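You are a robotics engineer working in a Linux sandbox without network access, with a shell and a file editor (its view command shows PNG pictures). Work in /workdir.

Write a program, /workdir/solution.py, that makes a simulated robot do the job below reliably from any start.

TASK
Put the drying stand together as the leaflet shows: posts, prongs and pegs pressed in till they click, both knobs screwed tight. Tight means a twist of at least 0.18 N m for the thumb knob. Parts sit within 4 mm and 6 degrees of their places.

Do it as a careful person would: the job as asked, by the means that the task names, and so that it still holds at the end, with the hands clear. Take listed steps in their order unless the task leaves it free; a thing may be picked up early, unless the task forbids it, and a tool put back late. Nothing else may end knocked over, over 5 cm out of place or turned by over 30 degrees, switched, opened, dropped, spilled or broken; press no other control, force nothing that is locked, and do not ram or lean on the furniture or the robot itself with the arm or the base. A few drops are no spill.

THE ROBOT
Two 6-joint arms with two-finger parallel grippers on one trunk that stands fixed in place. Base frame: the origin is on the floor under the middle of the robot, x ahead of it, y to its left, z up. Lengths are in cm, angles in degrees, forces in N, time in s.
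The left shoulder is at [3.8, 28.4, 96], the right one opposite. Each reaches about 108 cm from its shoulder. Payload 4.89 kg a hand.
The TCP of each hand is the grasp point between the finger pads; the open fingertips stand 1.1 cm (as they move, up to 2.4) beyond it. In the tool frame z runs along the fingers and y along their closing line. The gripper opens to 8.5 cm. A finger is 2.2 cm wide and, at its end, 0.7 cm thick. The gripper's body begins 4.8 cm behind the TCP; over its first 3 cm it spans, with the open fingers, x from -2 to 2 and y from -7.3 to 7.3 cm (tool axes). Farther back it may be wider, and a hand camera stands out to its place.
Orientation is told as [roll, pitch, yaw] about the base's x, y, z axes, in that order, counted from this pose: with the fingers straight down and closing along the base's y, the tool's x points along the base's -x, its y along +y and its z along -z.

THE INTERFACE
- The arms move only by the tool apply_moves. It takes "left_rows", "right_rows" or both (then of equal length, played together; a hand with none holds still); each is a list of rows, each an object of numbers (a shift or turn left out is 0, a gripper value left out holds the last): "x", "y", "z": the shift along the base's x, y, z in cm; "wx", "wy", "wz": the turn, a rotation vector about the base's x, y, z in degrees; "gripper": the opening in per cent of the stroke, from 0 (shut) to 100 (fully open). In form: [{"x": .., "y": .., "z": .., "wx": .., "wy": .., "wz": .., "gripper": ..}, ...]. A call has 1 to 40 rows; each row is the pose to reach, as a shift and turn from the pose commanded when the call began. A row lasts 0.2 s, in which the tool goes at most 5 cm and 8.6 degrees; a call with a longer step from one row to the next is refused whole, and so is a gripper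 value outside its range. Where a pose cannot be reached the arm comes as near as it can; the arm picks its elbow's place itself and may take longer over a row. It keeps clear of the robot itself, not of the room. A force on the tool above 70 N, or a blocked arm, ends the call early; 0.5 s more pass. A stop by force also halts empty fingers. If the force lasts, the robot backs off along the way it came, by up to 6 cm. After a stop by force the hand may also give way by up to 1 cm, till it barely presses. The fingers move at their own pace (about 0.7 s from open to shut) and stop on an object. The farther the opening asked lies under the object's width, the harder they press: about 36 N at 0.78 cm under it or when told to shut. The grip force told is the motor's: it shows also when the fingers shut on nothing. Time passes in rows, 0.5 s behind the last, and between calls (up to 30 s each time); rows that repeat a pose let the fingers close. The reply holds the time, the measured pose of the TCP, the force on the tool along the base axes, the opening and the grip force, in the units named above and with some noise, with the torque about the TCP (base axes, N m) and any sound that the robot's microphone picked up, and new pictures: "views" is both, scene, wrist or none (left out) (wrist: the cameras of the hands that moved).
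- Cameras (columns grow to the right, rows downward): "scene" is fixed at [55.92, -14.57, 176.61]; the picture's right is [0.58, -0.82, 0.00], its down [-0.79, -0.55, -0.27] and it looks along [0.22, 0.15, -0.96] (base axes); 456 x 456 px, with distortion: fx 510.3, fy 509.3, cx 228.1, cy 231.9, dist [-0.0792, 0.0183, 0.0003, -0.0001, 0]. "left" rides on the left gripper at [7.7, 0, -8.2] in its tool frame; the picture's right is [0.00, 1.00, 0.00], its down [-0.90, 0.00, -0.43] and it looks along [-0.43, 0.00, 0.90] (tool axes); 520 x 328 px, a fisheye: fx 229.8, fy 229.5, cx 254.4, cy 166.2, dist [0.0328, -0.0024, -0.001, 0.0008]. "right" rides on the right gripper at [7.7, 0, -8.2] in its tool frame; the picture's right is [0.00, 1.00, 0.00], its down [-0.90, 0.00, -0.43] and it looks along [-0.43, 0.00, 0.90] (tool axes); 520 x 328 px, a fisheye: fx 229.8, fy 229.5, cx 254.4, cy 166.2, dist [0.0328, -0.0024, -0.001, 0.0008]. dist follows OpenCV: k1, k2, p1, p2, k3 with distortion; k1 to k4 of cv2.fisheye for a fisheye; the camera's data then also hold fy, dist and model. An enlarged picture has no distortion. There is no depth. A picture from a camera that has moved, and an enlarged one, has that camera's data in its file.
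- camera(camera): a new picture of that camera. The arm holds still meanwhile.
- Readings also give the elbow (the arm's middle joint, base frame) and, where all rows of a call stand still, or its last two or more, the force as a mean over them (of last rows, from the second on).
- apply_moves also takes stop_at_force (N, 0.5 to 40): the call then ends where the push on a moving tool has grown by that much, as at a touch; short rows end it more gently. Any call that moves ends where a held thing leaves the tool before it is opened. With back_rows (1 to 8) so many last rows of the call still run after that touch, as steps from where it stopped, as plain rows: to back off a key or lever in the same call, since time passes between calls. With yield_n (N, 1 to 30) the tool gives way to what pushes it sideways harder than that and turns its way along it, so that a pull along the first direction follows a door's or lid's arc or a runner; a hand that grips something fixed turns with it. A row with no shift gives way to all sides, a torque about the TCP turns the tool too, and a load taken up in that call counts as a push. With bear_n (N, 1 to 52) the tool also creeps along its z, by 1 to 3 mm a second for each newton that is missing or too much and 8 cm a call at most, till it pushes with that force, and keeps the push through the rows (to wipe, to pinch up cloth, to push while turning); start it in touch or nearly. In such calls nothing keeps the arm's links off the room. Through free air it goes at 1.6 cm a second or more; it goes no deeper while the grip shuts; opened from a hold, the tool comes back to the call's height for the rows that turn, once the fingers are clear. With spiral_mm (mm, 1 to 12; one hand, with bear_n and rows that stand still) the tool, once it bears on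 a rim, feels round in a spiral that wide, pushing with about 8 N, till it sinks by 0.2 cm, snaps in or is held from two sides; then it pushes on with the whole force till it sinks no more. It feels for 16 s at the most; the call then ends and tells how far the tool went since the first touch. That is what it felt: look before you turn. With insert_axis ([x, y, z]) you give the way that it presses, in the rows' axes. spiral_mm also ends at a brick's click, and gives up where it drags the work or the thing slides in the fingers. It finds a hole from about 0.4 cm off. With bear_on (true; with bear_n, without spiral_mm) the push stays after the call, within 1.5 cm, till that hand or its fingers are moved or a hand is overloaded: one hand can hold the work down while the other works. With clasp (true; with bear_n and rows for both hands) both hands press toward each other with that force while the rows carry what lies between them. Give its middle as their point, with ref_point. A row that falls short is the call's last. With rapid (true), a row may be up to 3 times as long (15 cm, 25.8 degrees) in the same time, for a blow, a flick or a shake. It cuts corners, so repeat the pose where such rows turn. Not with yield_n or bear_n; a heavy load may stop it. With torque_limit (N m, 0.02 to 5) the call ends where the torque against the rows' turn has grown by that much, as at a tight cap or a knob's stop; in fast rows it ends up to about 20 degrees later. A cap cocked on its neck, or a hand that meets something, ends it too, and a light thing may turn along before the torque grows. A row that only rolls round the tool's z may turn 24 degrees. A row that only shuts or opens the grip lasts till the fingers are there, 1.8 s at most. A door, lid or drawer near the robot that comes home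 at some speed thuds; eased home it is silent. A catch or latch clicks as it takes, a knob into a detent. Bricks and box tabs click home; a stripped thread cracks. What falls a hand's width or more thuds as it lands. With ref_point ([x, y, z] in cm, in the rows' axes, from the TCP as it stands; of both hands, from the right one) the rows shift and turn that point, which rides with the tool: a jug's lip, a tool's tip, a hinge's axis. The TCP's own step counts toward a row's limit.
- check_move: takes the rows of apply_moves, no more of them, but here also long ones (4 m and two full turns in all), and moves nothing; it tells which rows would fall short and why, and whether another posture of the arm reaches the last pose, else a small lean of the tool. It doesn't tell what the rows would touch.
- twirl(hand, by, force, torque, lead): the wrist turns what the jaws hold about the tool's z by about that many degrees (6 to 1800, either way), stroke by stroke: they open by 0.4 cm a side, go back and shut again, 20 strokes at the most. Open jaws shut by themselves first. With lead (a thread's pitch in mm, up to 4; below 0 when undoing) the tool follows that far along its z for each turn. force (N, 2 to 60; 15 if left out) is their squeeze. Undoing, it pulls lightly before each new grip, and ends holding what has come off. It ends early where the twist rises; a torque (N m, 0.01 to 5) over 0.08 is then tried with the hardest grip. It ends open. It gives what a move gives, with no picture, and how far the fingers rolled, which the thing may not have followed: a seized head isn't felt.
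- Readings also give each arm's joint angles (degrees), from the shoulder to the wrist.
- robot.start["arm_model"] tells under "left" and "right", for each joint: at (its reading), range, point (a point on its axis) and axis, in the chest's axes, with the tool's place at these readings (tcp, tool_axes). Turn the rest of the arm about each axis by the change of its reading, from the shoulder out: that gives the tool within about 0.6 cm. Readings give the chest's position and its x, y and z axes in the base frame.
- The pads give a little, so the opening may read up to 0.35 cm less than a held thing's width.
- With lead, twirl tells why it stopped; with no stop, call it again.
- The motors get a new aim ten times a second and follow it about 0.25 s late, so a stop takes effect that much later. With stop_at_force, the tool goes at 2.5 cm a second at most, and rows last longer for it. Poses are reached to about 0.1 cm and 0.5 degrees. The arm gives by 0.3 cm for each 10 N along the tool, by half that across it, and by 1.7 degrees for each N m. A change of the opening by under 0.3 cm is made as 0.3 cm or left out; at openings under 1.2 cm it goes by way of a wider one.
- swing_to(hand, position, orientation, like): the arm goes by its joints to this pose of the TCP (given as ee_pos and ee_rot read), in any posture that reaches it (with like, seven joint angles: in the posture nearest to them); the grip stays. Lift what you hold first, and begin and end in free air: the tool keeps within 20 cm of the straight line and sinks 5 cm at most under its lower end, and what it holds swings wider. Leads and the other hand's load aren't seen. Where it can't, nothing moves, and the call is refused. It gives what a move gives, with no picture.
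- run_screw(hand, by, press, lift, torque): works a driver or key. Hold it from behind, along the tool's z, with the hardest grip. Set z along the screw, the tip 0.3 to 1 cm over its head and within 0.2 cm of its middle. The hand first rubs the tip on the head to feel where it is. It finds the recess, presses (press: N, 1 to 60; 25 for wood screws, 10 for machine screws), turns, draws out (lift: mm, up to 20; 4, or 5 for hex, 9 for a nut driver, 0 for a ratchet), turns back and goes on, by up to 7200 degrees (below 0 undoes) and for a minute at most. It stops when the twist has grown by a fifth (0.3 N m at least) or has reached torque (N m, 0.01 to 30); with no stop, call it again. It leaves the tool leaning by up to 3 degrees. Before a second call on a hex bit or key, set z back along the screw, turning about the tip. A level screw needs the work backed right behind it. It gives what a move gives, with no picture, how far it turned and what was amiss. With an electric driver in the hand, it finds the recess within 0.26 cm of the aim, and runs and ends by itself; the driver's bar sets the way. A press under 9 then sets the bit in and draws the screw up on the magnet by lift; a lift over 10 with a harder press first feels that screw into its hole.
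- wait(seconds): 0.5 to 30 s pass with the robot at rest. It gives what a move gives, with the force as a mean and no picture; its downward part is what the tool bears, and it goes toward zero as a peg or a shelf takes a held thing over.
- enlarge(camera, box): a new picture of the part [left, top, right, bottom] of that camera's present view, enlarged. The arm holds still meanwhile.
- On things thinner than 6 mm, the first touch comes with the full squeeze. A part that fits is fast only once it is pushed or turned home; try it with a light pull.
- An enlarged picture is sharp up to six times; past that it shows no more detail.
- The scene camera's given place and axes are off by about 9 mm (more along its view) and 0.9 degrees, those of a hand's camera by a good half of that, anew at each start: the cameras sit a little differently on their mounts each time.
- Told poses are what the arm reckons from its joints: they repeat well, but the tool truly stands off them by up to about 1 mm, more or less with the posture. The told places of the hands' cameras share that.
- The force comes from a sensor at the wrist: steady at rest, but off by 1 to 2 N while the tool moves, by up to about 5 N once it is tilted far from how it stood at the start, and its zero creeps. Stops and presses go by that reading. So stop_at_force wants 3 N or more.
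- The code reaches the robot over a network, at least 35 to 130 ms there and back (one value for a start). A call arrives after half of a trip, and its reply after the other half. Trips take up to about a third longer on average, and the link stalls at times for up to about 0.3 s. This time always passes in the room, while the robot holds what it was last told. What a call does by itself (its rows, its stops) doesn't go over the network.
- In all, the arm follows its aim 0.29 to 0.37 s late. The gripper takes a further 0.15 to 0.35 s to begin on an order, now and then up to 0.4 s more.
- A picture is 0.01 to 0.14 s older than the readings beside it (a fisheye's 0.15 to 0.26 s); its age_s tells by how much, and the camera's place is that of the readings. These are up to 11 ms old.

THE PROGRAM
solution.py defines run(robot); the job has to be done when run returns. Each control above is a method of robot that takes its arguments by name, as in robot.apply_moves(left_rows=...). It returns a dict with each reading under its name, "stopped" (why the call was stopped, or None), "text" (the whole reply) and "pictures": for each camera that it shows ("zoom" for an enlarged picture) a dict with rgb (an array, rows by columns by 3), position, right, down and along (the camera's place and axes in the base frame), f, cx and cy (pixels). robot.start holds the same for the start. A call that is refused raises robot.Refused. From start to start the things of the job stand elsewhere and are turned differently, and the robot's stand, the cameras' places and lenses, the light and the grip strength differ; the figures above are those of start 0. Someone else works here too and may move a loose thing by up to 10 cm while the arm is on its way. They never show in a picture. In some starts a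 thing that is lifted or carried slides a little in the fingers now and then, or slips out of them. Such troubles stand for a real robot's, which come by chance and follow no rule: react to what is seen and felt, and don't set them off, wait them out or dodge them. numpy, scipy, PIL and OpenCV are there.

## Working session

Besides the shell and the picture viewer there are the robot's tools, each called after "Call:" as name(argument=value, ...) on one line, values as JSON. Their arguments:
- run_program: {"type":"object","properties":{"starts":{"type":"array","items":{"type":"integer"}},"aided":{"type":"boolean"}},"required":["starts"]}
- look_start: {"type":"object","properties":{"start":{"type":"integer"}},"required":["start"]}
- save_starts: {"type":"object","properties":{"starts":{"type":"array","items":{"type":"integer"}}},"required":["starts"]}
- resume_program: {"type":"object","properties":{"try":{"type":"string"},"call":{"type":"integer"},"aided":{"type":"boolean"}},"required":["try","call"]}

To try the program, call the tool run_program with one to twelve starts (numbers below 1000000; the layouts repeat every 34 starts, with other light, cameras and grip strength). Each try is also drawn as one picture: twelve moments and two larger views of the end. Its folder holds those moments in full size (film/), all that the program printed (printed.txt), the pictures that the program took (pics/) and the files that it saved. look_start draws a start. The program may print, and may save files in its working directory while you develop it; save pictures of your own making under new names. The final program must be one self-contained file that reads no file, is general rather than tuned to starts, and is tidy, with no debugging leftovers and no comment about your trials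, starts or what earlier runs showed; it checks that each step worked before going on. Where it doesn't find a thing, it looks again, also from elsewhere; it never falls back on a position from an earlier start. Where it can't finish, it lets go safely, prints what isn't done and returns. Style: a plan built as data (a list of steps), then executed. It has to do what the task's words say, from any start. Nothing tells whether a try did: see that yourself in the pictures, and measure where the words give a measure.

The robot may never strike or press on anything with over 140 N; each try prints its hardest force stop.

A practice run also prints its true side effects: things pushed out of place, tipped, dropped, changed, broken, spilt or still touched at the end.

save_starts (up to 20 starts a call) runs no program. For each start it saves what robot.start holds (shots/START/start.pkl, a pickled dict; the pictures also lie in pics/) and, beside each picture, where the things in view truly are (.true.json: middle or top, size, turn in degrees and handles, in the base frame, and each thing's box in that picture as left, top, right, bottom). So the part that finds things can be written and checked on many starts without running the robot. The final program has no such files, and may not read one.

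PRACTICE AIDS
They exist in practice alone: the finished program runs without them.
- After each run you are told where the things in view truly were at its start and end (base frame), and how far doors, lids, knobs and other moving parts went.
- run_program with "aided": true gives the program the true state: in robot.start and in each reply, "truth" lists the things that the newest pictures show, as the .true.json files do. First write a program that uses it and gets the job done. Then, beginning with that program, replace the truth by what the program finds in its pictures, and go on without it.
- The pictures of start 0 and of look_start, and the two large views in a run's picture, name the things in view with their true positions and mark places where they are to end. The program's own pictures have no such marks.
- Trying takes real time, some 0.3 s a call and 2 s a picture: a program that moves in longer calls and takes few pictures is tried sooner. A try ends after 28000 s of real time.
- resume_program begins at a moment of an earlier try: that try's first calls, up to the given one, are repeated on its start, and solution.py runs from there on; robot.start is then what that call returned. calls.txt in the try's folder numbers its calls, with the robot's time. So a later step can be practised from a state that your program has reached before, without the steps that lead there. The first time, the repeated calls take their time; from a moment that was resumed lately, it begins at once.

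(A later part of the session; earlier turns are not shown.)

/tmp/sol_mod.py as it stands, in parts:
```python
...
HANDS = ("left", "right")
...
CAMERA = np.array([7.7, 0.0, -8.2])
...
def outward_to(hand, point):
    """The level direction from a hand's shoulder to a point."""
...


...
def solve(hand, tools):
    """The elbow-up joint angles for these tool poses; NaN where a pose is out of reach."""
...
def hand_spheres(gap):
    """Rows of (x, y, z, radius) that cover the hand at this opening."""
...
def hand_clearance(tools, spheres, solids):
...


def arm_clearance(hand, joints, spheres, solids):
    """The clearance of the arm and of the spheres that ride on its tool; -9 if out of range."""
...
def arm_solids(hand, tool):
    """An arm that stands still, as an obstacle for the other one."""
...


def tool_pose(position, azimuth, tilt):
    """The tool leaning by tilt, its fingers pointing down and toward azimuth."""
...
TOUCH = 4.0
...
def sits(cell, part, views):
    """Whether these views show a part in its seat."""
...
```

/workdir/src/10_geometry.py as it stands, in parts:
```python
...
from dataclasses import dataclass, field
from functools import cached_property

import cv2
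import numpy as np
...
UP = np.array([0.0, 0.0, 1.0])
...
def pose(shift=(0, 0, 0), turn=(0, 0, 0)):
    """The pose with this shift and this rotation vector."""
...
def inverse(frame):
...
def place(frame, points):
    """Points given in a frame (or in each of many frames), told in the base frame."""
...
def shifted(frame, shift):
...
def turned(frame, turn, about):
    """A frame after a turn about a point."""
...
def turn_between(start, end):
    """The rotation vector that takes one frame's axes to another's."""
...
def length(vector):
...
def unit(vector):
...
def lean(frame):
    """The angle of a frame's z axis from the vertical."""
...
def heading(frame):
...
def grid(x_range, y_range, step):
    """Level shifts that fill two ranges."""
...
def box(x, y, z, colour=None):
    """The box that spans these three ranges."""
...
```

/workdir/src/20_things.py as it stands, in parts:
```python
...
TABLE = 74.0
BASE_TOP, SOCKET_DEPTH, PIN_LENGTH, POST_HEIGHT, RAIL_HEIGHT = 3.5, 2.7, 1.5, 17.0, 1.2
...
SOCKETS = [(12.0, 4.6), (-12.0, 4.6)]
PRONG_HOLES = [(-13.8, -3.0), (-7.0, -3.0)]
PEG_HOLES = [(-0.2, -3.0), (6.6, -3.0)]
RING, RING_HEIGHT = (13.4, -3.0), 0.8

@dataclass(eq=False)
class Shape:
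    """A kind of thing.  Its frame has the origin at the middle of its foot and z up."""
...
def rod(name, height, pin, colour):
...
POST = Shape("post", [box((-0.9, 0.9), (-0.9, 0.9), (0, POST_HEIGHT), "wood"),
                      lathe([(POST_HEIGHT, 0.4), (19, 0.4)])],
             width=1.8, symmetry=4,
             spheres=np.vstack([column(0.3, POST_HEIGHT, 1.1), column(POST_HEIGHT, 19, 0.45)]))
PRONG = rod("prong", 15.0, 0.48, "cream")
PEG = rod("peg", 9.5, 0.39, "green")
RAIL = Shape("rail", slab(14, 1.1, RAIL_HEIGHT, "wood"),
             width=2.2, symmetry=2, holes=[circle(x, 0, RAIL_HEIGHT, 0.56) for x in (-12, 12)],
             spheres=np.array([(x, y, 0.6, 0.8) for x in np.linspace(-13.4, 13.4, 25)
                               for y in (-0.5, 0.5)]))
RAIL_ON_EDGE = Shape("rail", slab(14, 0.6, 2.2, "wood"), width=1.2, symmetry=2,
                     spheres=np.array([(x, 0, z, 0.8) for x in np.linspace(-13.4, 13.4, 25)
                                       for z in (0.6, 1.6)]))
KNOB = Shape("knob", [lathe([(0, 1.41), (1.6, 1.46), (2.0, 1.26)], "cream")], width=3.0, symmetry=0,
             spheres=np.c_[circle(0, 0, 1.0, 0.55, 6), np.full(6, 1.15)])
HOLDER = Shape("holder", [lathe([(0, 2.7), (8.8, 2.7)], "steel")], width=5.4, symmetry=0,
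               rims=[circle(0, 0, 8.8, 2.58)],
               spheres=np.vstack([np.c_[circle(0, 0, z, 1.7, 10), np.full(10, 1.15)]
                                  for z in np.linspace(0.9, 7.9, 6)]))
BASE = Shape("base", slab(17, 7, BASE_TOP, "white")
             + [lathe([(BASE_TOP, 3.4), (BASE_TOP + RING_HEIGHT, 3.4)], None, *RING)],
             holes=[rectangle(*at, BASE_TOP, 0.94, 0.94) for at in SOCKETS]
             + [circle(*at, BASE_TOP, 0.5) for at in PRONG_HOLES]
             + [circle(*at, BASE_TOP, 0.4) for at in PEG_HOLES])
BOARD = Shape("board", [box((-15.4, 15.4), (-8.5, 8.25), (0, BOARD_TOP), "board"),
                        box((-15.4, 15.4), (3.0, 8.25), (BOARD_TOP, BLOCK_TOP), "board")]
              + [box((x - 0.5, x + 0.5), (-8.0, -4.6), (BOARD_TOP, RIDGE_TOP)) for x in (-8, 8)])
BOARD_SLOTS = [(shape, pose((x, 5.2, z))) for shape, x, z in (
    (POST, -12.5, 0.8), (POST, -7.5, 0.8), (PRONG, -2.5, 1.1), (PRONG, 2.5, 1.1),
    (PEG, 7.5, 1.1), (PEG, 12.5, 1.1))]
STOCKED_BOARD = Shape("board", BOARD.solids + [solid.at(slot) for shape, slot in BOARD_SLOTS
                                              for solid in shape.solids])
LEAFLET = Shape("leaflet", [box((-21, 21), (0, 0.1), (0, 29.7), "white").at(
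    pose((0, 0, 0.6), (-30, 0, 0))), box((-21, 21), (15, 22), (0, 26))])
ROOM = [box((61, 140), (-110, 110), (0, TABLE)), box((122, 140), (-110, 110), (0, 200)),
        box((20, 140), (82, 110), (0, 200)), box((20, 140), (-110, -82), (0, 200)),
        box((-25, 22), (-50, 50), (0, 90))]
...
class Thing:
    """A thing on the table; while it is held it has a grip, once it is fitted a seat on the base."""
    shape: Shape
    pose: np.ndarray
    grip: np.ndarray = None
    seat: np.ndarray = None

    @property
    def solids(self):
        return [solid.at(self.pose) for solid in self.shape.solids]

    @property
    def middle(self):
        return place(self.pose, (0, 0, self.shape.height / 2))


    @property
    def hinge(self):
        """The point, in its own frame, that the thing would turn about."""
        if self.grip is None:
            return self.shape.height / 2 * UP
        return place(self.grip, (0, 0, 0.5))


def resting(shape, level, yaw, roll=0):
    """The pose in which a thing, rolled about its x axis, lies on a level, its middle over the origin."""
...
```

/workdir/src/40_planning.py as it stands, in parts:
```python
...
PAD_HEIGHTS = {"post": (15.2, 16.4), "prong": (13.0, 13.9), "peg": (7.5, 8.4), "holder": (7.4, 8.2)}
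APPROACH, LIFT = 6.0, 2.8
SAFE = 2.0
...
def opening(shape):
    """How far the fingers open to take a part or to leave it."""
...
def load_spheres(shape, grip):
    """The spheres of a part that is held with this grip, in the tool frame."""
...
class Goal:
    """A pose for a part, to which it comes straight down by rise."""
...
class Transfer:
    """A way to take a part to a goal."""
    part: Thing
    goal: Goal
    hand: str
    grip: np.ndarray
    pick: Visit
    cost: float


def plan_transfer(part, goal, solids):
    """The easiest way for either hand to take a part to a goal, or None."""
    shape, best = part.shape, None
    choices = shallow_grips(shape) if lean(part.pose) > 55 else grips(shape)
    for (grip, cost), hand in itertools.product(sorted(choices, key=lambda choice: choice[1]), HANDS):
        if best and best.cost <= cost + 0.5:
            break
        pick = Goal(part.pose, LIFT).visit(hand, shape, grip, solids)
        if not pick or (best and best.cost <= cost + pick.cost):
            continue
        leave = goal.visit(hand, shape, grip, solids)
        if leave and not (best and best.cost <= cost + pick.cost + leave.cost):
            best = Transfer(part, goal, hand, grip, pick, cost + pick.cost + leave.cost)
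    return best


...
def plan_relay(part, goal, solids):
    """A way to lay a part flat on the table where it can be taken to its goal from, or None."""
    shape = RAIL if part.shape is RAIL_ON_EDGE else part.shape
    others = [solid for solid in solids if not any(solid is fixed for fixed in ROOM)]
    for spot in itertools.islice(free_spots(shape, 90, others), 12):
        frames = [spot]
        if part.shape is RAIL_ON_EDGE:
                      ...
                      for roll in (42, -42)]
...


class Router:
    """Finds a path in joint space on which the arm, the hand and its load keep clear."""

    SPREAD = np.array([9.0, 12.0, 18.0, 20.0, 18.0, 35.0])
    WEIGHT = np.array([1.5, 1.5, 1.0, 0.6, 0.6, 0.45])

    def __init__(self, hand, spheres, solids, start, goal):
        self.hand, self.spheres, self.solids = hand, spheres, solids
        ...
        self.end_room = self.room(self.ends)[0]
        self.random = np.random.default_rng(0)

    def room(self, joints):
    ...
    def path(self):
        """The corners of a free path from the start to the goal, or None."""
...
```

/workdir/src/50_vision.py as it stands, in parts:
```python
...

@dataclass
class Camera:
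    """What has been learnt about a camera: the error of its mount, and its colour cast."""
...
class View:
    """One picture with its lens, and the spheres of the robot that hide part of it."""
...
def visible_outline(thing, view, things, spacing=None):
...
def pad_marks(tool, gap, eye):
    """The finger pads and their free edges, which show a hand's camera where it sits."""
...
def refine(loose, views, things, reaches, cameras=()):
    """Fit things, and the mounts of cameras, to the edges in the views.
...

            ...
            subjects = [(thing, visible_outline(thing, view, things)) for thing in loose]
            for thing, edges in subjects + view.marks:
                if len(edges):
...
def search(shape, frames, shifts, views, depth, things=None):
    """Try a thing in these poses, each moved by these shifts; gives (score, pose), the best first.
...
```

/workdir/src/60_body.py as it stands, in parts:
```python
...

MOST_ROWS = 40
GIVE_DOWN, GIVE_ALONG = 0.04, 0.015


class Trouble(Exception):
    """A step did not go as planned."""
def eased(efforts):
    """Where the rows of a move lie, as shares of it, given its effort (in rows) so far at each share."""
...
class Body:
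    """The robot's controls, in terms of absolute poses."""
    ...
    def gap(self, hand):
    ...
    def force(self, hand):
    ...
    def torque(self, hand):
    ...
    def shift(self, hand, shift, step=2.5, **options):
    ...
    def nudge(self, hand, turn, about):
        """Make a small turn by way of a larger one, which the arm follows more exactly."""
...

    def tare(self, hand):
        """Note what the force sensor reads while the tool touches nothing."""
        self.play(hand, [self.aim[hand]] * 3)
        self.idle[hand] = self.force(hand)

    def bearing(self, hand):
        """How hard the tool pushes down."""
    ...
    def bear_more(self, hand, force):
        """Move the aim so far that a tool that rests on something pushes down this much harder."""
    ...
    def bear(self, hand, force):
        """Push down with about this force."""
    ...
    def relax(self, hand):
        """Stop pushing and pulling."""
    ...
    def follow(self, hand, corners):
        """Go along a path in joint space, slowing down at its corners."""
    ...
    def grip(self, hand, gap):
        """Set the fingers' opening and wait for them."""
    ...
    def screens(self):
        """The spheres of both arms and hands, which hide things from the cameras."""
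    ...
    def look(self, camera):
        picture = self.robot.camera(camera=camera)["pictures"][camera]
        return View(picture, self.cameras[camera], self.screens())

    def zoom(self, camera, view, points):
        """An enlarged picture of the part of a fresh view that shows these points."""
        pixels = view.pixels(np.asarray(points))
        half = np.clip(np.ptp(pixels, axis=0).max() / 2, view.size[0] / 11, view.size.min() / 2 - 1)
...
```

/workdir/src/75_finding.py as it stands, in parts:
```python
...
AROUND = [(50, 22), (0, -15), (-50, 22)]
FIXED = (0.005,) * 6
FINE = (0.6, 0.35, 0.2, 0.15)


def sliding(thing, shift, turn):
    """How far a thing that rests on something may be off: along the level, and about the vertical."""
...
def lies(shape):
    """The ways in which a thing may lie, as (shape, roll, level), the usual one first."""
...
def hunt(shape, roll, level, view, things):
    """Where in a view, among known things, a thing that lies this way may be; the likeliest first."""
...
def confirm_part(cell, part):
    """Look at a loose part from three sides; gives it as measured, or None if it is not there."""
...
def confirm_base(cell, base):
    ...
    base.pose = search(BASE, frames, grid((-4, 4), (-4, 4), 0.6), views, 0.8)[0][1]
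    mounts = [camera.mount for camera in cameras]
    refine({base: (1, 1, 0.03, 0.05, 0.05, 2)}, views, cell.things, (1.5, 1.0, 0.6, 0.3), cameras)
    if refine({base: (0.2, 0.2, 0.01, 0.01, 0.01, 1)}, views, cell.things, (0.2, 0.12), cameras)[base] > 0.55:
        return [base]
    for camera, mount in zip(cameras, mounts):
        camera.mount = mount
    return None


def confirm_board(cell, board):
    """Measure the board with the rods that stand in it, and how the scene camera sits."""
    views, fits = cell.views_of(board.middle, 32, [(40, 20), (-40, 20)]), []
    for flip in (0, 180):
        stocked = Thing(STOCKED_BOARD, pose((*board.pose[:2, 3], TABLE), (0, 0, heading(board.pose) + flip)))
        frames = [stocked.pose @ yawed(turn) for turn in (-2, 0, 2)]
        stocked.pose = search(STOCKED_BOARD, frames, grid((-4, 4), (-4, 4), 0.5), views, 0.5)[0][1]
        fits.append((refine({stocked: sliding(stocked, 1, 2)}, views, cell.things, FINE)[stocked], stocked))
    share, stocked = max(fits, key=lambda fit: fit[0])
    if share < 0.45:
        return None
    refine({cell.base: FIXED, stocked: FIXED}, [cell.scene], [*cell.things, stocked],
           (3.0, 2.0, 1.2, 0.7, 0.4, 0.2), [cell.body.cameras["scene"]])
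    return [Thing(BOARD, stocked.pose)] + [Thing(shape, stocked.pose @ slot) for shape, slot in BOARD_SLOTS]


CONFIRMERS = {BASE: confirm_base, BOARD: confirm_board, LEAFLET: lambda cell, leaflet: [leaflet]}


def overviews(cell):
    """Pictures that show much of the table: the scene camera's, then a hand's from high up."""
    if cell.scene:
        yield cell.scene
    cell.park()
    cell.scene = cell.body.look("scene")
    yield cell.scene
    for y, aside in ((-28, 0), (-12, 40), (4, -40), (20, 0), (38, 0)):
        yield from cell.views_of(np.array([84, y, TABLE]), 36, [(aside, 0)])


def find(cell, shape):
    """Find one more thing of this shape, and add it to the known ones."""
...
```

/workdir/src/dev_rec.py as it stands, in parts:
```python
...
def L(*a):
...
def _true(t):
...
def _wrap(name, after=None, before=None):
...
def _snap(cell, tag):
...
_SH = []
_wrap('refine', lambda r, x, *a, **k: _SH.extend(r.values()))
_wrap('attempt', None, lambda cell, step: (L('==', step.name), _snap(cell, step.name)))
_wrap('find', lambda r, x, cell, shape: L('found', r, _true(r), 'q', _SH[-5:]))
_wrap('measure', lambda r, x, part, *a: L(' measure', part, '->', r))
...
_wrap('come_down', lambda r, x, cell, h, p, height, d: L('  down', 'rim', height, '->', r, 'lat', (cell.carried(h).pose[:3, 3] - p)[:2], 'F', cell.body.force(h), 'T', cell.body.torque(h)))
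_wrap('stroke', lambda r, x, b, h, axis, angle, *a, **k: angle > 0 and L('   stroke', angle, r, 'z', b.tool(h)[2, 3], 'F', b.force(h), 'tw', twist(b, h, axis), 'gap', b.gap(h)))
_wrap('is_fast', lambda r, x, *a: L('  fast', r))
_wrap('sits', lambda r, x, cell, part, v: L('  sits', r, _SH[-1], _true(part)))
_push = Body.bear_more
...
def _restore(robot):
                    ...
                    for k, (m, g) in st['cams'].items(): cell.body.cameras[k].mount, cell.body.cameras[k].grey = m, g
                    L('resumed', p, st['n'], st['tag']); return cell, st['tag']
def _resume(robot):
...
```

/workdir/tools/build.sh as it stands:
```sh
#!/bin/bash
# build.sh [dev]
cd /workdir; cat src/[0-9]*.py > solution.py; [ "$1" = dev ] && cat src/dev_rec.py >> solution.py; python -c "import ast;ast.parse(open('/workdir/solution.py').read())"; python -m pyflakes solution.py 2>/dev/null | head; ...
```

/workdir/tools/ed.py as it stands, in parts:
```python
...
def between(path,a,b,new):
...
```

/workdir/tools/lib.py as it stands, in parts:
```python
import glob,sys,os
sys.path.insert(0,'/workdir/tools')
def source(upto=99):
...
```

```bash
cd /workdir
python - <<'EOF'
import sys; sys.path.insert(0,'/workdir/tools'); from ed import *
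sub('10_geometry.py','@dataclass\nclass Solid','@dataclass(eq=False)\nclass Solid')
sub('20_things.py','''    """A thing on the table; while it is held it has a grip, once it is fitted a seat on the base."""
    shape: Shape
    pose: np.ndarray
    grip: np.ndarray = None
    seat: np.ndarray = None
''','''    """A thing on the table; while it is held it has a grip, once it is in place a seat on the base."""
    shape: Shape
    pose: np.ndarray
    grip: np.ndarray = None
    seat: np.ndarray = None

    @property
    def is_loose(self):
        return self.seat is None and self.grip is None
''')
sub('20_things.py','''self.shape.height / 2))


    @property''','''self.shape.height / 2))

    @property''')
sub('20_things.py','''PEG = rod("peg", 9.5, 0.39, "green")
''','''PEG = rod("peg", 9.5, 0.39, "green")
RODS = (POST, PRONG, PEG)
''')
sub('40_planning.py','APPROACH, LIFT = 6.0, 2.8','APPROACH, LIFT = 6.0, 3.2')
sub('40_planning.py','''    pick: Visit
    cost: float
''','''    pick: Visit
    leave: Visit
    cost: float
''')
sub('40_planning.py','Transfer(part, goal, hand, grip, pick, cost','Transfer(part, goal, hand, grip, pick, leave, cost')
sub('40_planning.py','if not any(solid is fixed for fixed in ROOM)]','if solid not in ROOM]')
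sub('40_planning.py','''        self.random = np.random.default_rng(0)
''','')
sub('40_planning.py','''    WEIGHT = np.array([1.5, 1.5, 1.0, 0.6, 0.6, 0.45])
''','''    WEIGHT = np.array([1.5, 1.5, 1.0, 0.6, 0.6, 0.45])
    random = np.random.default_rng(0)
''')
sub('50_vision.py','for thing, edges in subjects + view.marks:','for thing, edges in subjects + (view.marks if cameras and reach < 0.5 else []):')
sub('60_body.py','''        picture = self.robot.camera(camera=camera)["pictures"][camera]
        return View(picture, self.cameras[camera], self.screens())
''','''        picture = self.robot.camera(camera=camera)["pictures"][camera]
        view = View(picture, self.cameras[camera], self.screens())
        if camera in HANDS:
            view.marks = [pad_marks(self.tool(camera), self.gap(camera), view.eye)]
        return view
''')
sub('60_body.py','''    def tare(self, hand):
        """Note what the force sensor reads while the tool touches nothing."""
        self.play(hand, [self.aim[hand]] * 3)
''','''    def pause(self, hand):
        """Hold still, for new readings."""
        self.play(hand, [self.aim[hand]] * 3, pressing=True)

    def tare(self, hand):
        """Note what the force sensor reads while the tool touches nothing."""
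        self.pause(hand)
''')
s=open('/workdir/src/60_body.py').read().rstrip()+'\n'; open('/workdir/src/60_body.py','w').write(s)
EOF
cat > src/70_cell.py <<'EOF'


# ---------------------------------------------------------------------------- getting about

PARKED = {"left": tool_pose((42, 47, 108), 0, 0), "right": tool_pose((42, -47, 108), 0, 0)}
TALLEST = TABLE + 21
UNSEEN = {BASE: box((61, 140), (-110, 110), (0, TALLEST)),
          BOARD: box((61, 140), (-110, 110), (0, TALLEST)),
          LEAFLET: box((100, 140), (-110, 110), (0, TABLE + 28))}


class Cell:
    """The robot among the things that it knows of."""

    def __init__(self, robot):
        self.body = Body(robot)
        self.things = []
        self.held = {}
        self.scene = None
        self.taken_from = None
        self.way_out = APPROACH * UP

    def all(self, shape):
        return [thing for thing in self.things if thing.shape.name == shape.name]

    @property
    def base(self):
        return self.all(BASE)[0]

    def in_seat(self, step):
        """The part that is known to be in a step's place, or None."""
        return next((part for part in self.all(step.shape)
                     if part.seat is not None and length(part.seat[:2, 3] - step.spot) < 1), None)

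    def follow_base(self):
        """Keep the fitted parts with the base after it has been measured anew."""
        for thing in self.things:
            if thing.seat is not None:
                thing.pose = self.base.pose @ thing.seat

    def forget(self, *things):
        """Give up the places of things; the board and its rods are only known together."""
        if any(thing.shape in (BOARD, *RODS) for thing in things):
            things += tuple(thing for thing in self.things
                            if thing.is_loose and thing.shape in (BOARD, *RODS))
        self.things = [thing for thing in self.things if thing not in things]
        self.scene = None

    def solids(self, *without):
        """The obstacles: the room, the known things, and the space where tall ones may yet be."""
        without = [*without, *self.held.values()]
        return (ROOM + [solid for shape, solid in UNSEEN.items() if not self.all(shape)]
                + [solid for thing in self.things if thing not in without for solid in thing.solids])

    def spheres(self, hand):
        """The spheres of a hand and of what it holds, in the tool frame."""
        load = [load_spheres(self.held[hand].shape, self.held[hand].grip)] if hand in self.held else []
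        return np.vstack([hand_spheres(self.body.gap(hand)), *load])

    def is_parked(self, hand):
        return length(self.body.tool(hand)[:3, 3] - PARKED[hand][:3, 3]) < 2

    def carried(self, hand):
        """The part in a hand, with its pose brought up to date."""
        part = self.held[hand]
        part.pose = self.body.tool(hand) @ inverse(part.grip)
        return part

    def travel(self, hand, goal):
        """Take a hand, with what it holds, to a pose by a free path, the other arm out of the way."""
        body, other = self.body, HANDS[hand == "left"]
        if goal is not PARKED[hand] and not self.is_parked(other):
            self.travel(other, PARKED[other])
        start, spheres = body.aim[hand], self.spheres(hand)
        solids = [solid for solid in self.solids() + arm_solids(other, body.tool(other))
                  if solid not in UNSEEN.values() or hand_clearance(start, spheres, [solid]) > 0]
        corners = Router(hand, spheres, solids, start, goal).path()
        if not corners:
            body.shift(hand, 2 * unit(UP - start[:3, 2]), step=0.4, stop_at_force=2 * TOUCH)
            raise Trouble("no free path")
        stopped = body.follow(hand, corners)
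        if hand in self.held:
            self.carried(hand)
        if stopped:
            self.scene = None
            raise Trouble(stopped)

    def free_near(self, hand, tool):
        """The nearest pose above or behind this one that the arm reaches with room to spare, or None."""
        home = -outward_to(hand, tool[:3, 3])
        shifts = sorted(itertools.product(range(0, 40, 2), range(0, 20, 2)), key=lambda s: np.hypot(*s))
        tools = np.array([shifted(tool, up * UP + back * home) for back, up in shifts])
        joints = solve(hand, tools)
        room = arm_clearance(hand, joints, self.spheres(hand), self.solids())
        free = np.flatnonzero((room > SAFE + 0.2) & (joints[:, 2] > 22))
        return tools[free[0]] if len(free) else None

    def park(self):
        """Lift each hand out from among the things, and take it beside the table."""
        for hand in HANDS:
            if self.is_parked(hand):
                continue
            tool, spheres = self.body.aim[hand], self.spheres(hand)
            rise = TALLEST + SAFE - (place(tool, spheres[:, :3])[:, 2] - spheres[:, 3]).min()
            above = self.free_near(hand, shifted(tool, rise * UP)) if rise > 0 else None
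            if above is not None:
                self.travel(hand, above)
            self.travel(hand, PARKED[hand])

    def viewpoint(self, hand, point, distance, aside, tilt):
        """A free pose from which the hand's camera sees a point, turned aside from the arm's line."""
        line = outward_to(hand, point)
        tool = tool_pose(point, np.degrees(np.arctan2(line[1], line[0])) + aside, tilt)
        return self.free_near(hand, tool @ pose(-CAMERA - distance * unit(np.array([-0.2, 0, 1]))))

    def views_of(self, point, distance, angles, hand=None):
        """Pictures of a point from an empty hand's camera, one for each (aside, tilt) in reach."""
        empty = [other for other in HANDS if other not in self.held]
        hand = hand or min(empty, key=lambda other: length(point - PARKED[other][:3, 3])
                           + 25 * self.is_parked(other))
        views = []
        for aside, tilt in angles:
            tool = self.viewpoint(hand, point, distance, aside, tilt)
            if tool is not None:
                self.travel(hand, tool)
                views.append(self.body.look(hand))
        return views
EOF
python - <<'EOF'
import sys; sys.path.insert(0,'/workdir/tools'); from ed import *
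sub('60_body.py','MOST_ROWS = 40\n','MOST_ROWS = 40\nTOUCH = 4.0\n')
sub('75_finding.py','''FINE = (0.6, 0.35, 0.2, 0.15)
''','''FINE = (0.6, 0.35, 0.2, 0.15)
INVENTORY = [(BASE, 1), (BOARD, 1), (RAIL, 1), (HOLDER, 1), (KNOB, 2), (POST, 2), (PRONG, 2), (PEG, 2)]
''')
between('75_finding.py','''    mounts = [camera.mount for camera in cameras]''',None,'''    mounts = [camera.mount for camera in cameras]
    refine({base: (1, 1, 0.03, 0.05, 0.05, 2)}, views, cell.things, (1.5, 1.0, 0.6, 0.45, 0.45), cameras)
    loose = {base: (0.2, 0.2, 0.01, 0.01, 0.01, 1)}
    if refine(loose, views, cell.things, (0.3, 0.3, 0.2, 0.12), cameras)[base] > 0.55:
        return [base]
    for camera, mount in zip(cameras, mounts):
        camera.mount = mount
    return None


def confirm_board(cell, board):
    """Measure the board with the rods that stand in it, and how the scene camera sits."""
    views, fits = cell.views_of(board.middle, 32, [(40, 20), (-40, 20)]), []
    for flip in (0, 180):
        frames = [pose((*board.pose[:2, 3], TABLE), (0, 0, heading(board.pose) + flip + turn))
                  for turn in (-2, 0, 2)]
        stocked = Thing(STOCKED_BOARD,
                        search(STOCKED_BOARD, frames, grid((-4, 4), (-4, 4), 0.5), views, 0.5)[0][1])
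        fits.append((refine({stocked: sliding(stocked, 1, 2)}, views, cell.things, FINE)[stocked], stocked))
    frame = max(fits, key=lambda fit: fit[0])[1].pose
    board, *rods = found = [Thing(shape, frame @ slot) for shape, slot in [(BOARD, pose()), *BOARD_SLOTS]]
    shares = refine(dict.fromkeys(found, FIXED), views, cell.things + found, (0.25,))
    if shares[board] < 0.45:
        return None
    found = [board] + [rod for rod in rods if shares[rod] > 0.35]
    refine(dict.fromkeys([cell.base, *found], FIXED), [cell.scene], cell.things + found,
           (3.0, 2.0, 1.2, 0.7, 0.4, 0.2), [cell.body.cameras["scene"]])
    return found


def is_gone(thing, view, things):
    """Whether a view shows the place of a thing well, and the thing is not in it."""
    in_sight = len(visible_outline(thing, view, things, thing.shape.girth / 60))
    return in_sight > 30 and refine({thing: FIXED}, [view], things, (0.5,))[thing] < 0.2


def review(cell):
    """Look over the table with the hands away, and give up the places of things that have moved."""
    cell.park()
    scene = cell.body.look("scene")
    cell.forget(*(thing for thing in cell.things if thing.is_loose and is_gone(thing, scene, cell.things)))
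    cell.scene = scene
    if not cell.all(LEAFLET):
        cell.things += hunt(LEAFLET, 0, 0.0, scene, cell.things)[:1]


def overviews(cell):
    """Pictures that show much of the table: the scene camera's, then a hand's from high up."""
    yield cell.scene
    cell.park()
    cell.scene = cell.body.look("scene")
    yield cell.scene
    for y, aside in ((-28, 0), (-12, 40), (4, -40), (20, 0), (38, 0)):
        yield from cell.views_of(np.array([84, y, TABLE]), 36, [(aside, 0)])


def find(cell, shape):
    """Find one more thing of this shape, and add it to the known ones."""
    confirm, refuted = {BASE: confirm_base, BOARD: confirm_board}.get(shape, confirm_part), []
    for view in overviews(cell):
        for kind, roll, level in lies(shape):
            for thing in hunt(kind, roll, level, view, cell.things)[:2]:
                way = np.r_[thing.middle, roll]
                if sum(length(way - other) < 2 for other in refuted) > 1:
                    continue
                found = confirm(cell, thing)
                if found:
                    cell.things += found
                    return found[0]
                refuted.append(way)
    cell.forget(*(thing for thing in cell.things if thing.is_loose))
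    raise Trouble(f"the {shape.name} is nowhere to be seen")


def seen_in_seat(cell, step, views, give):
    """The part that these views show in a step's place, within give of its height; or None."""
    frame = cell.base.pose @ step.seat
    seen = Thing(step.shape, shifted(frame, give / 3 * UP))
    others = [thing for thing in cell.things if thing is not cell.in_seat(step)]
    share = refine({seen: (0.2, 0.2, give / 2, 2, 2, 2)}, views, others, (max(give, 0.6), *FINE))[seen]
    off = place(inverse(frame), seen.middle) - seen.hinge
    if share > 0.35 and length(off[:2]) < 0.4 and abs(off[2]) < give and lean(seen.pose) < 6:
        seen.seat = shifted(step.seat, off[2] * UP)
        return seen
    return None


def take_stock(cell, step):
    """Find every thing whose place is not known; the step's own part may be in its seat."""
    while True:
        if not cell.scene:
            review(cell)
        shape = next((shape for shape, count in INVENTORY if len(cell.all(shape)) < count), None)
        if not shape:
            return
        part = None
        if shape is step.shape and not cell.in_seat(step):
            middle = place(cell.base.pose @ step.seat, shape.height / 2 * UP)
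            part = seen_in_seat(cell, step, cell.views_of(middle, 22, AROUND), 1.1)
        if part:
            cell.things.append(part)
        else:
            find(cell, shape)
        cell.follow_base()
''')
EOF
cat > src/80_handling.py <<'EOF'


# ---------------------------------------------------------------------------- taking and leaving

def holds(cell, hand):
    """Whether the fingers are still shut on their part."""
    return abs(cell.body.gap(hand) + 0.1 - cell.held[hand].shape.width) < 0.4


def let_go(cell, hand):
    """Open the fingers and draw them off the part."""
    part = cell.carried(hand)
    cell.body.relax(hand)
    cell.body.grip(hand, opening(part.shape))
    cell.held.pop(hand).grip = None
    cell.body.shift(hand, cell.way_out, step=0.5, stop_at_force=15)
    return part


def reach_for(cell, transfer, visit):
    """Bring the open fingers round a part, after a last look at it and its neighbours."""
    body, hand, part = cell.body, transfer.hand, transfer.part
    part.pose[:3, :3] = (visit.tool @ inverse(transfer.grip))[:3, :3]
    if body.gap(hand) > opening(part.shape) + 0.2:
        body.grip(hand, opening(part.shape))
    cell.travel(hand, shifted(part.pose @ transfer.grip, visit.away))
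    cell.way_out = visit.away
    body.grip(hand, opening(part.shape))
    view = body.look(hand)
    gone = [thing for thing in cell.things
            if thing.is_loose and length(thing.middle - part.middle) < 18
            and thing is not part and is_gone(thing, view, cell.things)]
    turn = 1.5 if part.shape.name == "rail" else 0.1
    if refine({part: sliding(part, 0.3, turn)}, [view], cell.things, FINE)[part] < 0.4:
        gone.append(part)
    if gone:
        cell.forget(*gone)
        raise Trouble(f"the {gone[0].shape.name} is not where it was")
    tool = part.pose @ transfer.grip
    if (body.line(hand, shifted(tool, 0.7 * visit.away), stop_at_force=7)
            or body.line(hand, tool, step=0.45, stop_at_force=7)
            or is_gone(part, body.look(hand), cell.things)):
        body.line(hand, shifted(tool, visit.away))
        cell.forget(part)
        raise Trouble(f"the hand has not got round the {part.shape.name}")


def close_on(cell, transfer):
    """Shut the fingers on the part that they stand round."""
    hand, part = transfer.hand, transfer.part
    cell.body.grip(hand, part.shape.width - 0.6 if part.shape is HOLDER else 0)
    part.grip, cell.held[hand] = transfer.grip, part
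    if not holds(cell, hand):
        cell.forget(let_go(cell, hand))
        raise Trouble(f"the fingers have missed the {part.shape.name}")


def take(cell, transfer):
    """Pick a part up."""
    reach_for(cell, transfer, transfer.pick)
    close_on(cell, transfer)
    cell.taken_from = Goal(transfer.part.pose, LIFT)
    stopped = cell.body.shift(transfer.hand, LIFT * UP, step=0.4, stop_at_force=15)
    if stopped:
        raise Trouble(stopped)
    refit_load(cell, transfer.hand, [cell.body.look(transfer.hand)])


def refit_load(cell, hand, views):
    """Measure how a part lies in the fingers, where it may have slid down or swung."""
    if not holds(cell, hand):
        raise Trouble("the part has slipped out of the fingers")
    part, tool = cell.carried(hand), cell.body.tool(hand)
    expected, hinge = part.pose, place(part.pose, part.hinge)
    reaches = (0.3, 0.15, 0.1) if len(views) == 1 else (0.3, 0.15, 0.08, 0.05)
    share = refine({part: (0.08, 0.08, 0.04, 0.2, 0.6, 0.3)}, views, cell.things, reaches)[part]
    swing, drop = (10, 0.75) if part.shape is KNOB else (30, 2.0)
    frames = [turned(expected, turn * tool[:3, 1], hinge) for turn in np.arange(-swing, swing + 1, 2.5)]
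    shifts = grid((-0.5, 0.5), (-0.25, drop), 0.25)[:, :2] @ [unit(np.cross(tool[:3, 1], UP)), -UP]
    slid = Thing(part.shape, search(part.shape, frames, shifts, views, 0.2, [])[0][1], part.grip)
    others = [thing for thing in cell.things if thing is not part]
    if refine({slid: (0.2, 0.08, 0.3, 0.2, 4, 0.3)}, views, others, reaches)[slid] > share + 0.15:
        part.pose = slid.pose
    part.grip = inverse(part.pose) @ tool


def hover(cell, hand, goal):
    """Bring the held part over its goal and measure it there.

    Gives the visit, the pose that the part is to have at the goal, and a wide and a close view.
    """
    body, part = cell.body, cell.held[hand]
    for _ in range(3):
        planned = part.grip
        visit = goal.visit(hand, part.shape, planned, cell.solids())
        if not visit:
            raise Trouble(f"the {part.shape.name} cannot be brought to its place with this grip")
        cell.travel(hand, shifted(visit.tool, goal.rise * UP))
        cell.way_out = visit.away
        wide = body.look(hand)
        focus = place(cell.carried(hand).pose, (-12 * (part.shape.name == "rail"), 0, 0))
        corners = np.array(list(itertools.product((-1, 1), (-1, 1), (-1.4, 0.8))))
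        views = [wide, body.zoom(hand, wide, focus + corners * (*[0.7 + part.shape.width / 2] * 2, 2))]
        refit_load(cell, hand, views)
        if length(turn_between(planned, part.grip)) < 3 and length((planned - part.grip)[:3, 3]) < 0.6:
            return visit, visit.tool @ inverse(planned), views
    raise Trouble(f"the {part.shape.name} keeps sliding in the fingers")


def square_up(cell, hand, frame):
    """Turn the held part about its foot till it stands as the frame does."""
    for _ in range(3):
        part = cell.carried(hand)
        turn = turn_between(part.pose, frame)
        if not part.shape.symmetry:
            turn -= (turn @ frame[:3, 2]) * frame[:3, 2]
        if length(turn) < (0.15 if part.shape is RAIL else 0.5):
            return
        cell.body.nudge(hand, turn, part.pose[:3, 3])


def come_down(cell, hand, point, height, depth):
    """Bring the held part's foot to a height over a point, then lower it till it touches.

    Gives how high over the point the foot has ended.
    """
    for more in (0.9, 0.4):
        cell.body.shift(hand, point + (height + more) * UP - cell.carried(hand).pose[:3, 3],
                        step=0.5, stop_at_force=2 * TOUCH)
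    above = cell.carried(hand).pose[2, 3] - point[2]
    cell.body.shift(hand, -(above + depth) * UP, step=0.13, stop_at_force=TOUCH)
    if not holds(cell, hand):
        raise Trouble("the part has slipped out of the fingers")
    return cell.carried(hand).pose[2, 3] - point[2]


def set_down(cell, hand, goal):
    """Put the held part down at a goal and leave it there."""
    _, frame, _ = hover(cell, hand, goal)
    square_up(cell, hand, frame)
    come_down(cell, hand, frame[:3, 3], 1.8, 0.8)
    return let_go(cell, hand)


def lay_out(cell, relay):
    """Move a part to a free spot of the table, and measure it as it lies there."""
    take(cell, relay)
    part = set_down(cell, relay.hand, relay.goal)
    cell.things.remove(part)
    shape = RAIL if part.shape is RAIL_ON_EDGE else part.shape
    flat = shifted(resting(shape, TABLE, heading(part.pose)), part.middle * (1, 1, 0))
    cell.things += confirm_part(cell, Thing(shape, flat)) or []


def fetch(cell, step):
    """Get a step's part into a hand that can take it to its place, if need be by way of the table."""
    for hand, part in list(cell.held.items()):
        if part.shape is step.shape and step.goal(cell.base).visit(hand, part.shape, part.grip, cell.solids()):
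            return hand
        cell.forget(set_down(cell, hand, cell.taken_from))
    for _ in range(4):
        take_stock(cell, step)
        goal, parts = step.goal(cell.base), [part for part in cell.all(step.shape) if part.is_loose]
        direct = [plan_transfer(part, goal, cell.solids(part)) for part in parts
                  if part.shape is step.shape and not (part.shape is KNOB and lean(part.pose) > 6)]
        if any(direct):
            transfer = min(filter(None, direct), key=lambda way: way.cost)
            take(cell, transfer)
            return transfer.hand
        relay = next(filter(None, (plan_relay(part, goal, cell.solids(part)) for part in parts)), None)
        if not relay:
            cell.forget(*parts)
            break
        lay_out(cell, relay)
    raise Trouble(f"no way to take the {step.shape.name} to its place")
EOF
cat > src/85_fitting.py <<'EOF'


# ---------------------------------------------------------------------------- fitting the parts

TRIAL_OFFSETS = np.array([(0, 0, 0), (1, 0, 0), (-1, 0, 0), (0, 1, 0), (0, -1, 0), (2, 0, 0), (-2, 0, 0)])
HARDEST_PRESS = 32
LANDING = 0.785
ADVANCE = 0.125 / 360
LAST_STRETCH = 170
TIGHT, STIFFENING, HOLD_DOWN = 0.27, 0.02, 14


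def line_up(cell, hand, step):
    """Hover over a step's seat and measure the base from there; gives the visit and the part's goal."""
    base = cell.base
    visit, frame, (wide, close) = hover(cell, hand, step.goal(base))
    seat = inverse(base.pose) @ frame
    if refine({base: sliding(base, 0.2, 0.3)}, [wide], cell.things, FINE)[base] < 0.3:
        cell.forget(base)
        raise Trouble("the base is not where it was")
    if step.shape in RODS:
        refine({base: sliding(base, 0.1, 0.005)}, [close], cell.things, (0.15, 0.08, 0.05))
    cell.follow_base()
    square_up(cell, hand, base.pose @ seat)
    cell.body.tare(hand)
    return visit, base.pose @ seat


def correct_by_touch(cell, hand, excess):
    """Move the held part's model along the camera's line of sight, down by what a touch has shown."""
    part, tool = cell.carried(hand), cell.body.tool(hand)
    sight = part.pose[:3, 3] - place(tool, CAMERA)
    part.grip = inverse(shifted(part.pose, -excess * sight / sight[2])) @ tool


def lift_out(cell, hand, step, why):
    """Take the held part out of its seat again, and give up this attempt."""
    cell.held[hand].seat = None
    cell.body.shift(hand, (step.rim + 1.5) * UP, step=0.3, stop_at_force=2 * TOUCH)
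    raise Trouble(f"the {step.shape.name} {why}")


def insert(cell, hand, step):
    """Lower the held part past the rim of its seat, trying round about in small steps."""
    _, frame = line_up(cell, hand, step)
    play = 0.045 if step.shape is POST else 0.12
    for trial, offset in enumerate([TRIAL_OFFSETS[0], *TRIAL_OFFSETS]):
        height = come_down(cell, hand, place(frame, play * offset), step.rim, 0.3)
        if height < step.rim / 2:
            cell.held[hand].seat = step.seat
            return
        if trial == 0 and step.shape in RODS:
            correct_by_touch(cell, hand, height - step.rim)
    lift_out(cell, hand, step, "does not go in")


def leave(cell, part, step):
    """Let go of the rail or the holder, once it is seen to be down all round."""
    for hand in list(cell.held):
        refit_load(cell, hand, [cell.body.look(hand)])
        if lean(part.pose) > 2.5 or abs(part.pose[2, 3] - TABLE - step.height) > 0.45:
            lift_out(cell, hand, step, "has caught on one side")
        let_go(cell, hand)


def reach_seated(cell, part, step):
    """Bring the open fingers of either hand round a part that is in its seat."""
    transfer = plan_transfer(part, step.goal(cell.base), cell.solids(part))
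    if not transfer:
        raise Trouble(f"no way to get hold of the {part.shape.name}")
    reach_for(cell, transfer, transfer.leave)
    cell.body.tare(transfer.hand)
    return transfer


def is_fast(body, hand):
    """Whether the held part resists a light pull."""
    body.relax(hand)
    body.bear_more(hand, -6)
    pull = -body.bearing(hand)
    body.bear_more(hand, 6)
    return pull > 2.5


def press(body, hand):
    """Press ever harder on the held part; tells whether it has clicked."""
    body.heard, start = "", body.tool(hand)[2, 3]
    for _ in range(14):
        body.bear_more(hand, 7 if body.bearing(hand) < 6 else 3.5)
        has_slid = body.tool(hand)[2, 3] < start - 1.2
        if "snap" in body.heard or body.bearing(hand) > HARDEST_PRESS or has_slid:
            break
    return "snap" in body.heard


def press_home(cell, part, step):
    """Press a post, prong or peg into its hole till it clicks."""
    if not cell.held:
        close_on(cell, reach_seated(cell, part, step))
    hand, = cell.held
    before = cell.carried(hand).pose
    if not (press(cell.body, hand) or is_fast(cell.body, hand)):
        part.grip = inverse(before) @ cell.body.tool(hand)
        lift_out(cell, hand, step, "does not click")
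    let_go(cell, hand)


def stroke(body, hand, axis, angle, rate, **options):
    """Turn a hand about a knob's axis: clockwise down the thread, or back; gives how far it got."""
    start = body.aim[hand]
    tools = [shifted(turned(start, -turn * UP, axis), -max(turn, 0) * ADVANCE * UP)
             for turn in angle * eased([0, abs(angle) / rate])]
    if body.play(hand, tools + tools[-1:], pressing=True, **options):
        return (180 - turn_between(start, body.aim[hand])[2] - angle / 2) % 360 - 180 + angle / 2
    return angle


def start_thread(cell, hand, step):
    """Set the held knob on its stud and turn it till the thread has caught, trying round about."""
    body, knob = cell.body, cell.held[hand]
    visit, frame = line_up(cell, hand, step)
    correct_by_touch(cell, hand, come_down(cell, hand, frame[:3, 3], LANDING, -0.1) - LANDING)
    for offset in TRIAL_OFFSETS:
        axis = place(frame, 0.3 * offset)
        come_down(cell, hand, axis, LANDING, -0.3)
        body.bear(hand, TOUCH)
        gone = stroke(body, hand, axis, 40, 6)
        if is_fast(body, hand):
            gone += stroke(body, hand, axis, min(visit.sweep, 90) - gone, 8)
            knob.seat = shifted(step.seat, (LANDING - gone * ADVANCE) * UP)
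            body.grip(hand, opening(KNOB))
            stroke(body, hand, axis, -gone, 8)
            let_go(cell, hand)
            return
        body.shift(hand, 0.7 * UP, step=0.2, stop_at_force=TOUCH)
        stroke(body, hand, axis, -gone, 8)
    lift_out(cell, hand, step, "does not catch its thread")


def twist(body, hand, axis, readings):
    """The torque on a hand about an upright axis, as a mean over so many readings."""
    torques = []
    for reading in range(readings):
        if reading:
            body.pause(hand)
        torques.append(body.torque(hand) + np.cross(body.tool(hand)[:3, 3] - axis, body.force(hand)) / 100)
    return np.mean(torques, axis=0)[2]


def tighten(body, hand, axis, sweep):
    """Turn a knob in small steps, holding its post down; gives how far it went and whether it is tight."""
    body.bear(hand, HOLD_DOWN)
    idle, gone, missing = twist(body, hand, axis, 4), 0.0, TIGHT
    while missing > 0 and sweep - gone > 1:
        gone += stroke(body, hand, axis, min(sweep - gone, np.clip(missing / STIFFENING, 1.5, 8)), 4)
        missing = TIGHT + idle - twist(body, hand, axis, 1)
        if missing < TIGHT / 2:
            missing = TIGHT + idle - twist(body, hand, axis, 4)
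    if missing <= 0:
        gone += stroke(body, hand, axis, -0.6, 1)
    return gone, missing <= 0


def screw_down(cell, knob, step):
    """Turn a knob on its stud, stroke by stroke, till it is tight."""
    body, transfer = cell.body, reach_seated(cell, knob, step)
    hand, sweep, axis = transfer.hand, transfer.leave.sweep, knob.pose[:3, 3]
    left, is_tight = (knob.seat[2, 3] - step.height) / ADVANCE, False
    body.heard = ""
    while not is_tight and left > -720:
        close_on(cell, transfer)
        gone = 0.0
        if left > LAST_STRETCH + 20:
            if left > LANDING / ADVANCE - 360:
                body.bear(hand, TOUCH)
            gone = stroke(body, hand, axis, min(sweep, left - LAST_STRETCH), 8, torque_limit=0.25)
        if gone < sweep - 20:
            more, is_tight = tighten(body, hand, axis, sweep - gone)
            gone += more
        if is_tight and body.heard.rfind("pop") > body.heard.rfind("snap"):
            press(body, hand)
        left -= gone
        knob.seat = shifted(step.seat, max(left, 0) * ADVANCE * UP)
        body.relax(hand)
        body.grip(hand, opening(KNOB))
        stroke(body, hand, axis, -gone, 8)
    let_go(cell, hand)
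    if not is_tight:
        cell.forget(knob)
        raise Trouble("the knob does not get tight")
EOF
cat > src/90_plan.py <<'EOF'


# ---------------------------------------------------------------------------- the job

TRIES = 6


@dataclass
class Step:
    """One part to fit: its place and its foot's height on the base, and how high it meets a rim.

    bring gets the held part into that place; fasten finishes the work on it and lets go.
    """
    name: str
    shape: Shape
    spot: tuple
    height: float
    rim: float
    bring: Callable
    fasten: Callable

    @property
    def seat(self):
        return pose((*self.spot, self.height))

    def goal(self, base):
        above = 1.6 if self.shape in (RAIL, HOLDER) else 2.3
        return Goal(base.pose @ self.seat, self.rim + above, is_screwed=self.shape is KNOB)


def make_plan():
    """The leaflet's steps, in its order."""
    post_foot, pin_foot = BASE_TOP - SOCKET_DEPTH, BASE_TOP - PIN_LENGTH
    rail_foot = post_foot + POST_HEIGHT
    stages = [(POST, SOCKETS, post_foot, SOCKET_DEPTH, insert, press_home),
              (RAIL, [np.mean(SOCKETS, axis=0)], rail_foot, RAIL_HEIGHT + LANDING, insert, leave),
              (KNOB, SOCKETS, rail_foot + RAIL_HEIGHT, LANDING, start_thread, screw_down),
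              (PRONG, PRONG_HOLES, pin_foot, PIN_LENGTH, insert, press_home),
              (PEG, PEG_HOLES, pin_foot, PIN_LENGTH, insert, press_home),
              (HOLDER, [RING], BASE_TOP, RING_HEIGHT, insert, leave)]
    return [Step(f"{shape.name} {number}" if len(spots) > 1 else shape.name, shape, spot, *rest)
            for shape, spots, *rest in stages for number, spot in enumerate(spots, 1)]


def recover(cell):
    """Write off a part that has left the fingers, and let go of one that is in its seat."""
    for hand, part in list(cell.held.items()):
        cell.body.relax(hand)
        if not holds(cell, hand):
            cell.forget(cell.held.pop(hand))
        elif part.seat is not None:
            let_go(cell, hand)


def attempt(cell, step):
    """Fit one part, and see that it sits."""
    recover(cell)
    take_stock(cell, step)
    if not cell.in_seat(step):
        step.bring(cell, fetch(cell, step), step)
    part = cell.in_seat(step)
    cell.follow_base()
    step.fasten(cell, part, step)
    part.seat = step.seat
    cell.follow_base()
    nearest = min(HANDS, key=cell.is_parked)
    if not (seen_in_seat(cell, step, [cell.body.look(nearest)], 0.4)
            or seen_in_seat(cell, step, cell.views_of(part.middle, 22, AROUND), 0.4)):
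        cell.forget(part)
        raise Trouble(f"the {part.shape.name} does not sit in its place")


def clear_away(cell):
    """Put back what a hand still holds, and take both hands out of the way."""
    recover(cell)
    for hand in list(cell.held):
        set_down(cell, hand, cell.taken_from)
    cell.park()


def persist(action, *arguments):
    """Try an action till it works; gives the last trouble if it never does."""
    for _ in range(TRIES):
        try:
            return action(*arguments)
        except Trouble as trouble:
            last = trouble
    return last


def run(robot):
    cell, plan = Cell(robot), make_plan()
    for hand in HANDS:
        cell.body.grip(hand, opening(POST))
    for index, step in enumerate(plan):
        trouble = persist(attempt, cell, step)
        if trouble:
            print(f"Not done: {', '.join(left.name for left in plan[index:])} ({trouble}).")
            break
    else:
        print("The drying stand is put together.")
    trouble = persist(clear_away, cell)
    if trouble:
        print(f"The hands could not be cleared away: {trouble}.")
EOF
python - <<'EOF'
import sys; sys.path.insert(0,'/workdir/tools'); from ed import *
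sub('10_geometry.py','from functools import cached_property\n','from functools import cached_property\nfrom typing import Callable\n')
sub('dev_rec.py',"_wrap('stroke', lambda r, x, b, h, axis, angle, *a, **k: angle > 0 and L('   stroke', angle, r, 'z', b.tool(h)[2, 3], 'F', b.force(h), 'tw', twist(b, h, axis), 'gap', b.gap(h)))",
 "_tw = twist\n_wrap('stroke', lambda r, x, b, h, axis, angle, *a, **k: angle > 0 and L('   stroke', angle, r, 'z', b.tool(h)[2, 3], 'F', b.force(h) - b.idle[h], 'tw', _tw(b, h, axis, 1), 'gap', b.gap(h)))\n_wrap('twist', lambda r, x, b, h, axis, n: n > 1 and L('   twist', r))\n_wrap('close_on', lambda r, x, cell, t: t.part.shape is not KNOB and L('  grip', cell.body.readings[t.hand + '_grasp_force'], cell.body.gap(t.hand)))\n_wrap('reach_for', lambda r, x, cell, t, v: L('  reach', t.hand, t.part, _true(t.part), 'q', _SH[-2:], 'sweep', v.sweep))\n_wrap('confirm_board', lambda r, x, *a: L('  board', _SH[-16:]))")
sub('dev_rec.py',"_wrap('sits', lambda r, x, cell, part, v: L('  sits', r, _SH[-1], _true(part)))","_wrap('seen_in_seat', lambda r, x, cell, step, v, g: L('  sits', r, _SH[-1], r and _true(r), cell.base, _true(cell.base)))")
sub('dev_rec.py',"_wrap('attempt', None, lambda cell, step: (L('==', step.name), _snap(cell, step.name)))","_wrap('attempt', None, lambda cell, step: (L('==', step.name), _snap(cell, step.name)))\n_wrap('review', lambda r, x, cell: L(' review', [t.shape.name for t in cell.things]))")
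sub('dev_rec.py',"L('resumed', p","cell.scene = cell.body.look('scene') if cell.things else None\n                    L('resumed', p")
EOF
tools/build.sh dev; grep -n "plan_transfer'" src/dev_rec.py | head -2
```

```text
2129 solution.py
46:_wrap('plan_transfer', lambda r, t, part, *a: L(' plan', part.shape.name, r and (r.hand, r.cost, 'tilt', lean(r.grip @ TOOL_DOWN), r.grip[:3, 3]), '%.1fs' % (_tm.process_time() - t)), lambda *a: _tm.process_time())
```

```bash
cd /workdir; python - <<'EOF'
import sys; sys.path.insert(0,'/workdir/tools'); from ed import *
sub('75_finding.py','''    if not cell.all(LEAFLET):
        cell.things += hunt(LEAFLET, 0, 0.0, scene, cell.things)[:1]
''','')
sub('75_finding.py','''            review(cell)
        shape =''','''            review(cell)
        if cell.all(BOARD) and not cell.all(LEAFLET):
            cell.things += hunt(LEAFLET, 0, 0.0, cell.scene, cell.things)[:1]
        shape =''')
EOF
tools/build.sh dev
```

```text
2129 solution.py
```

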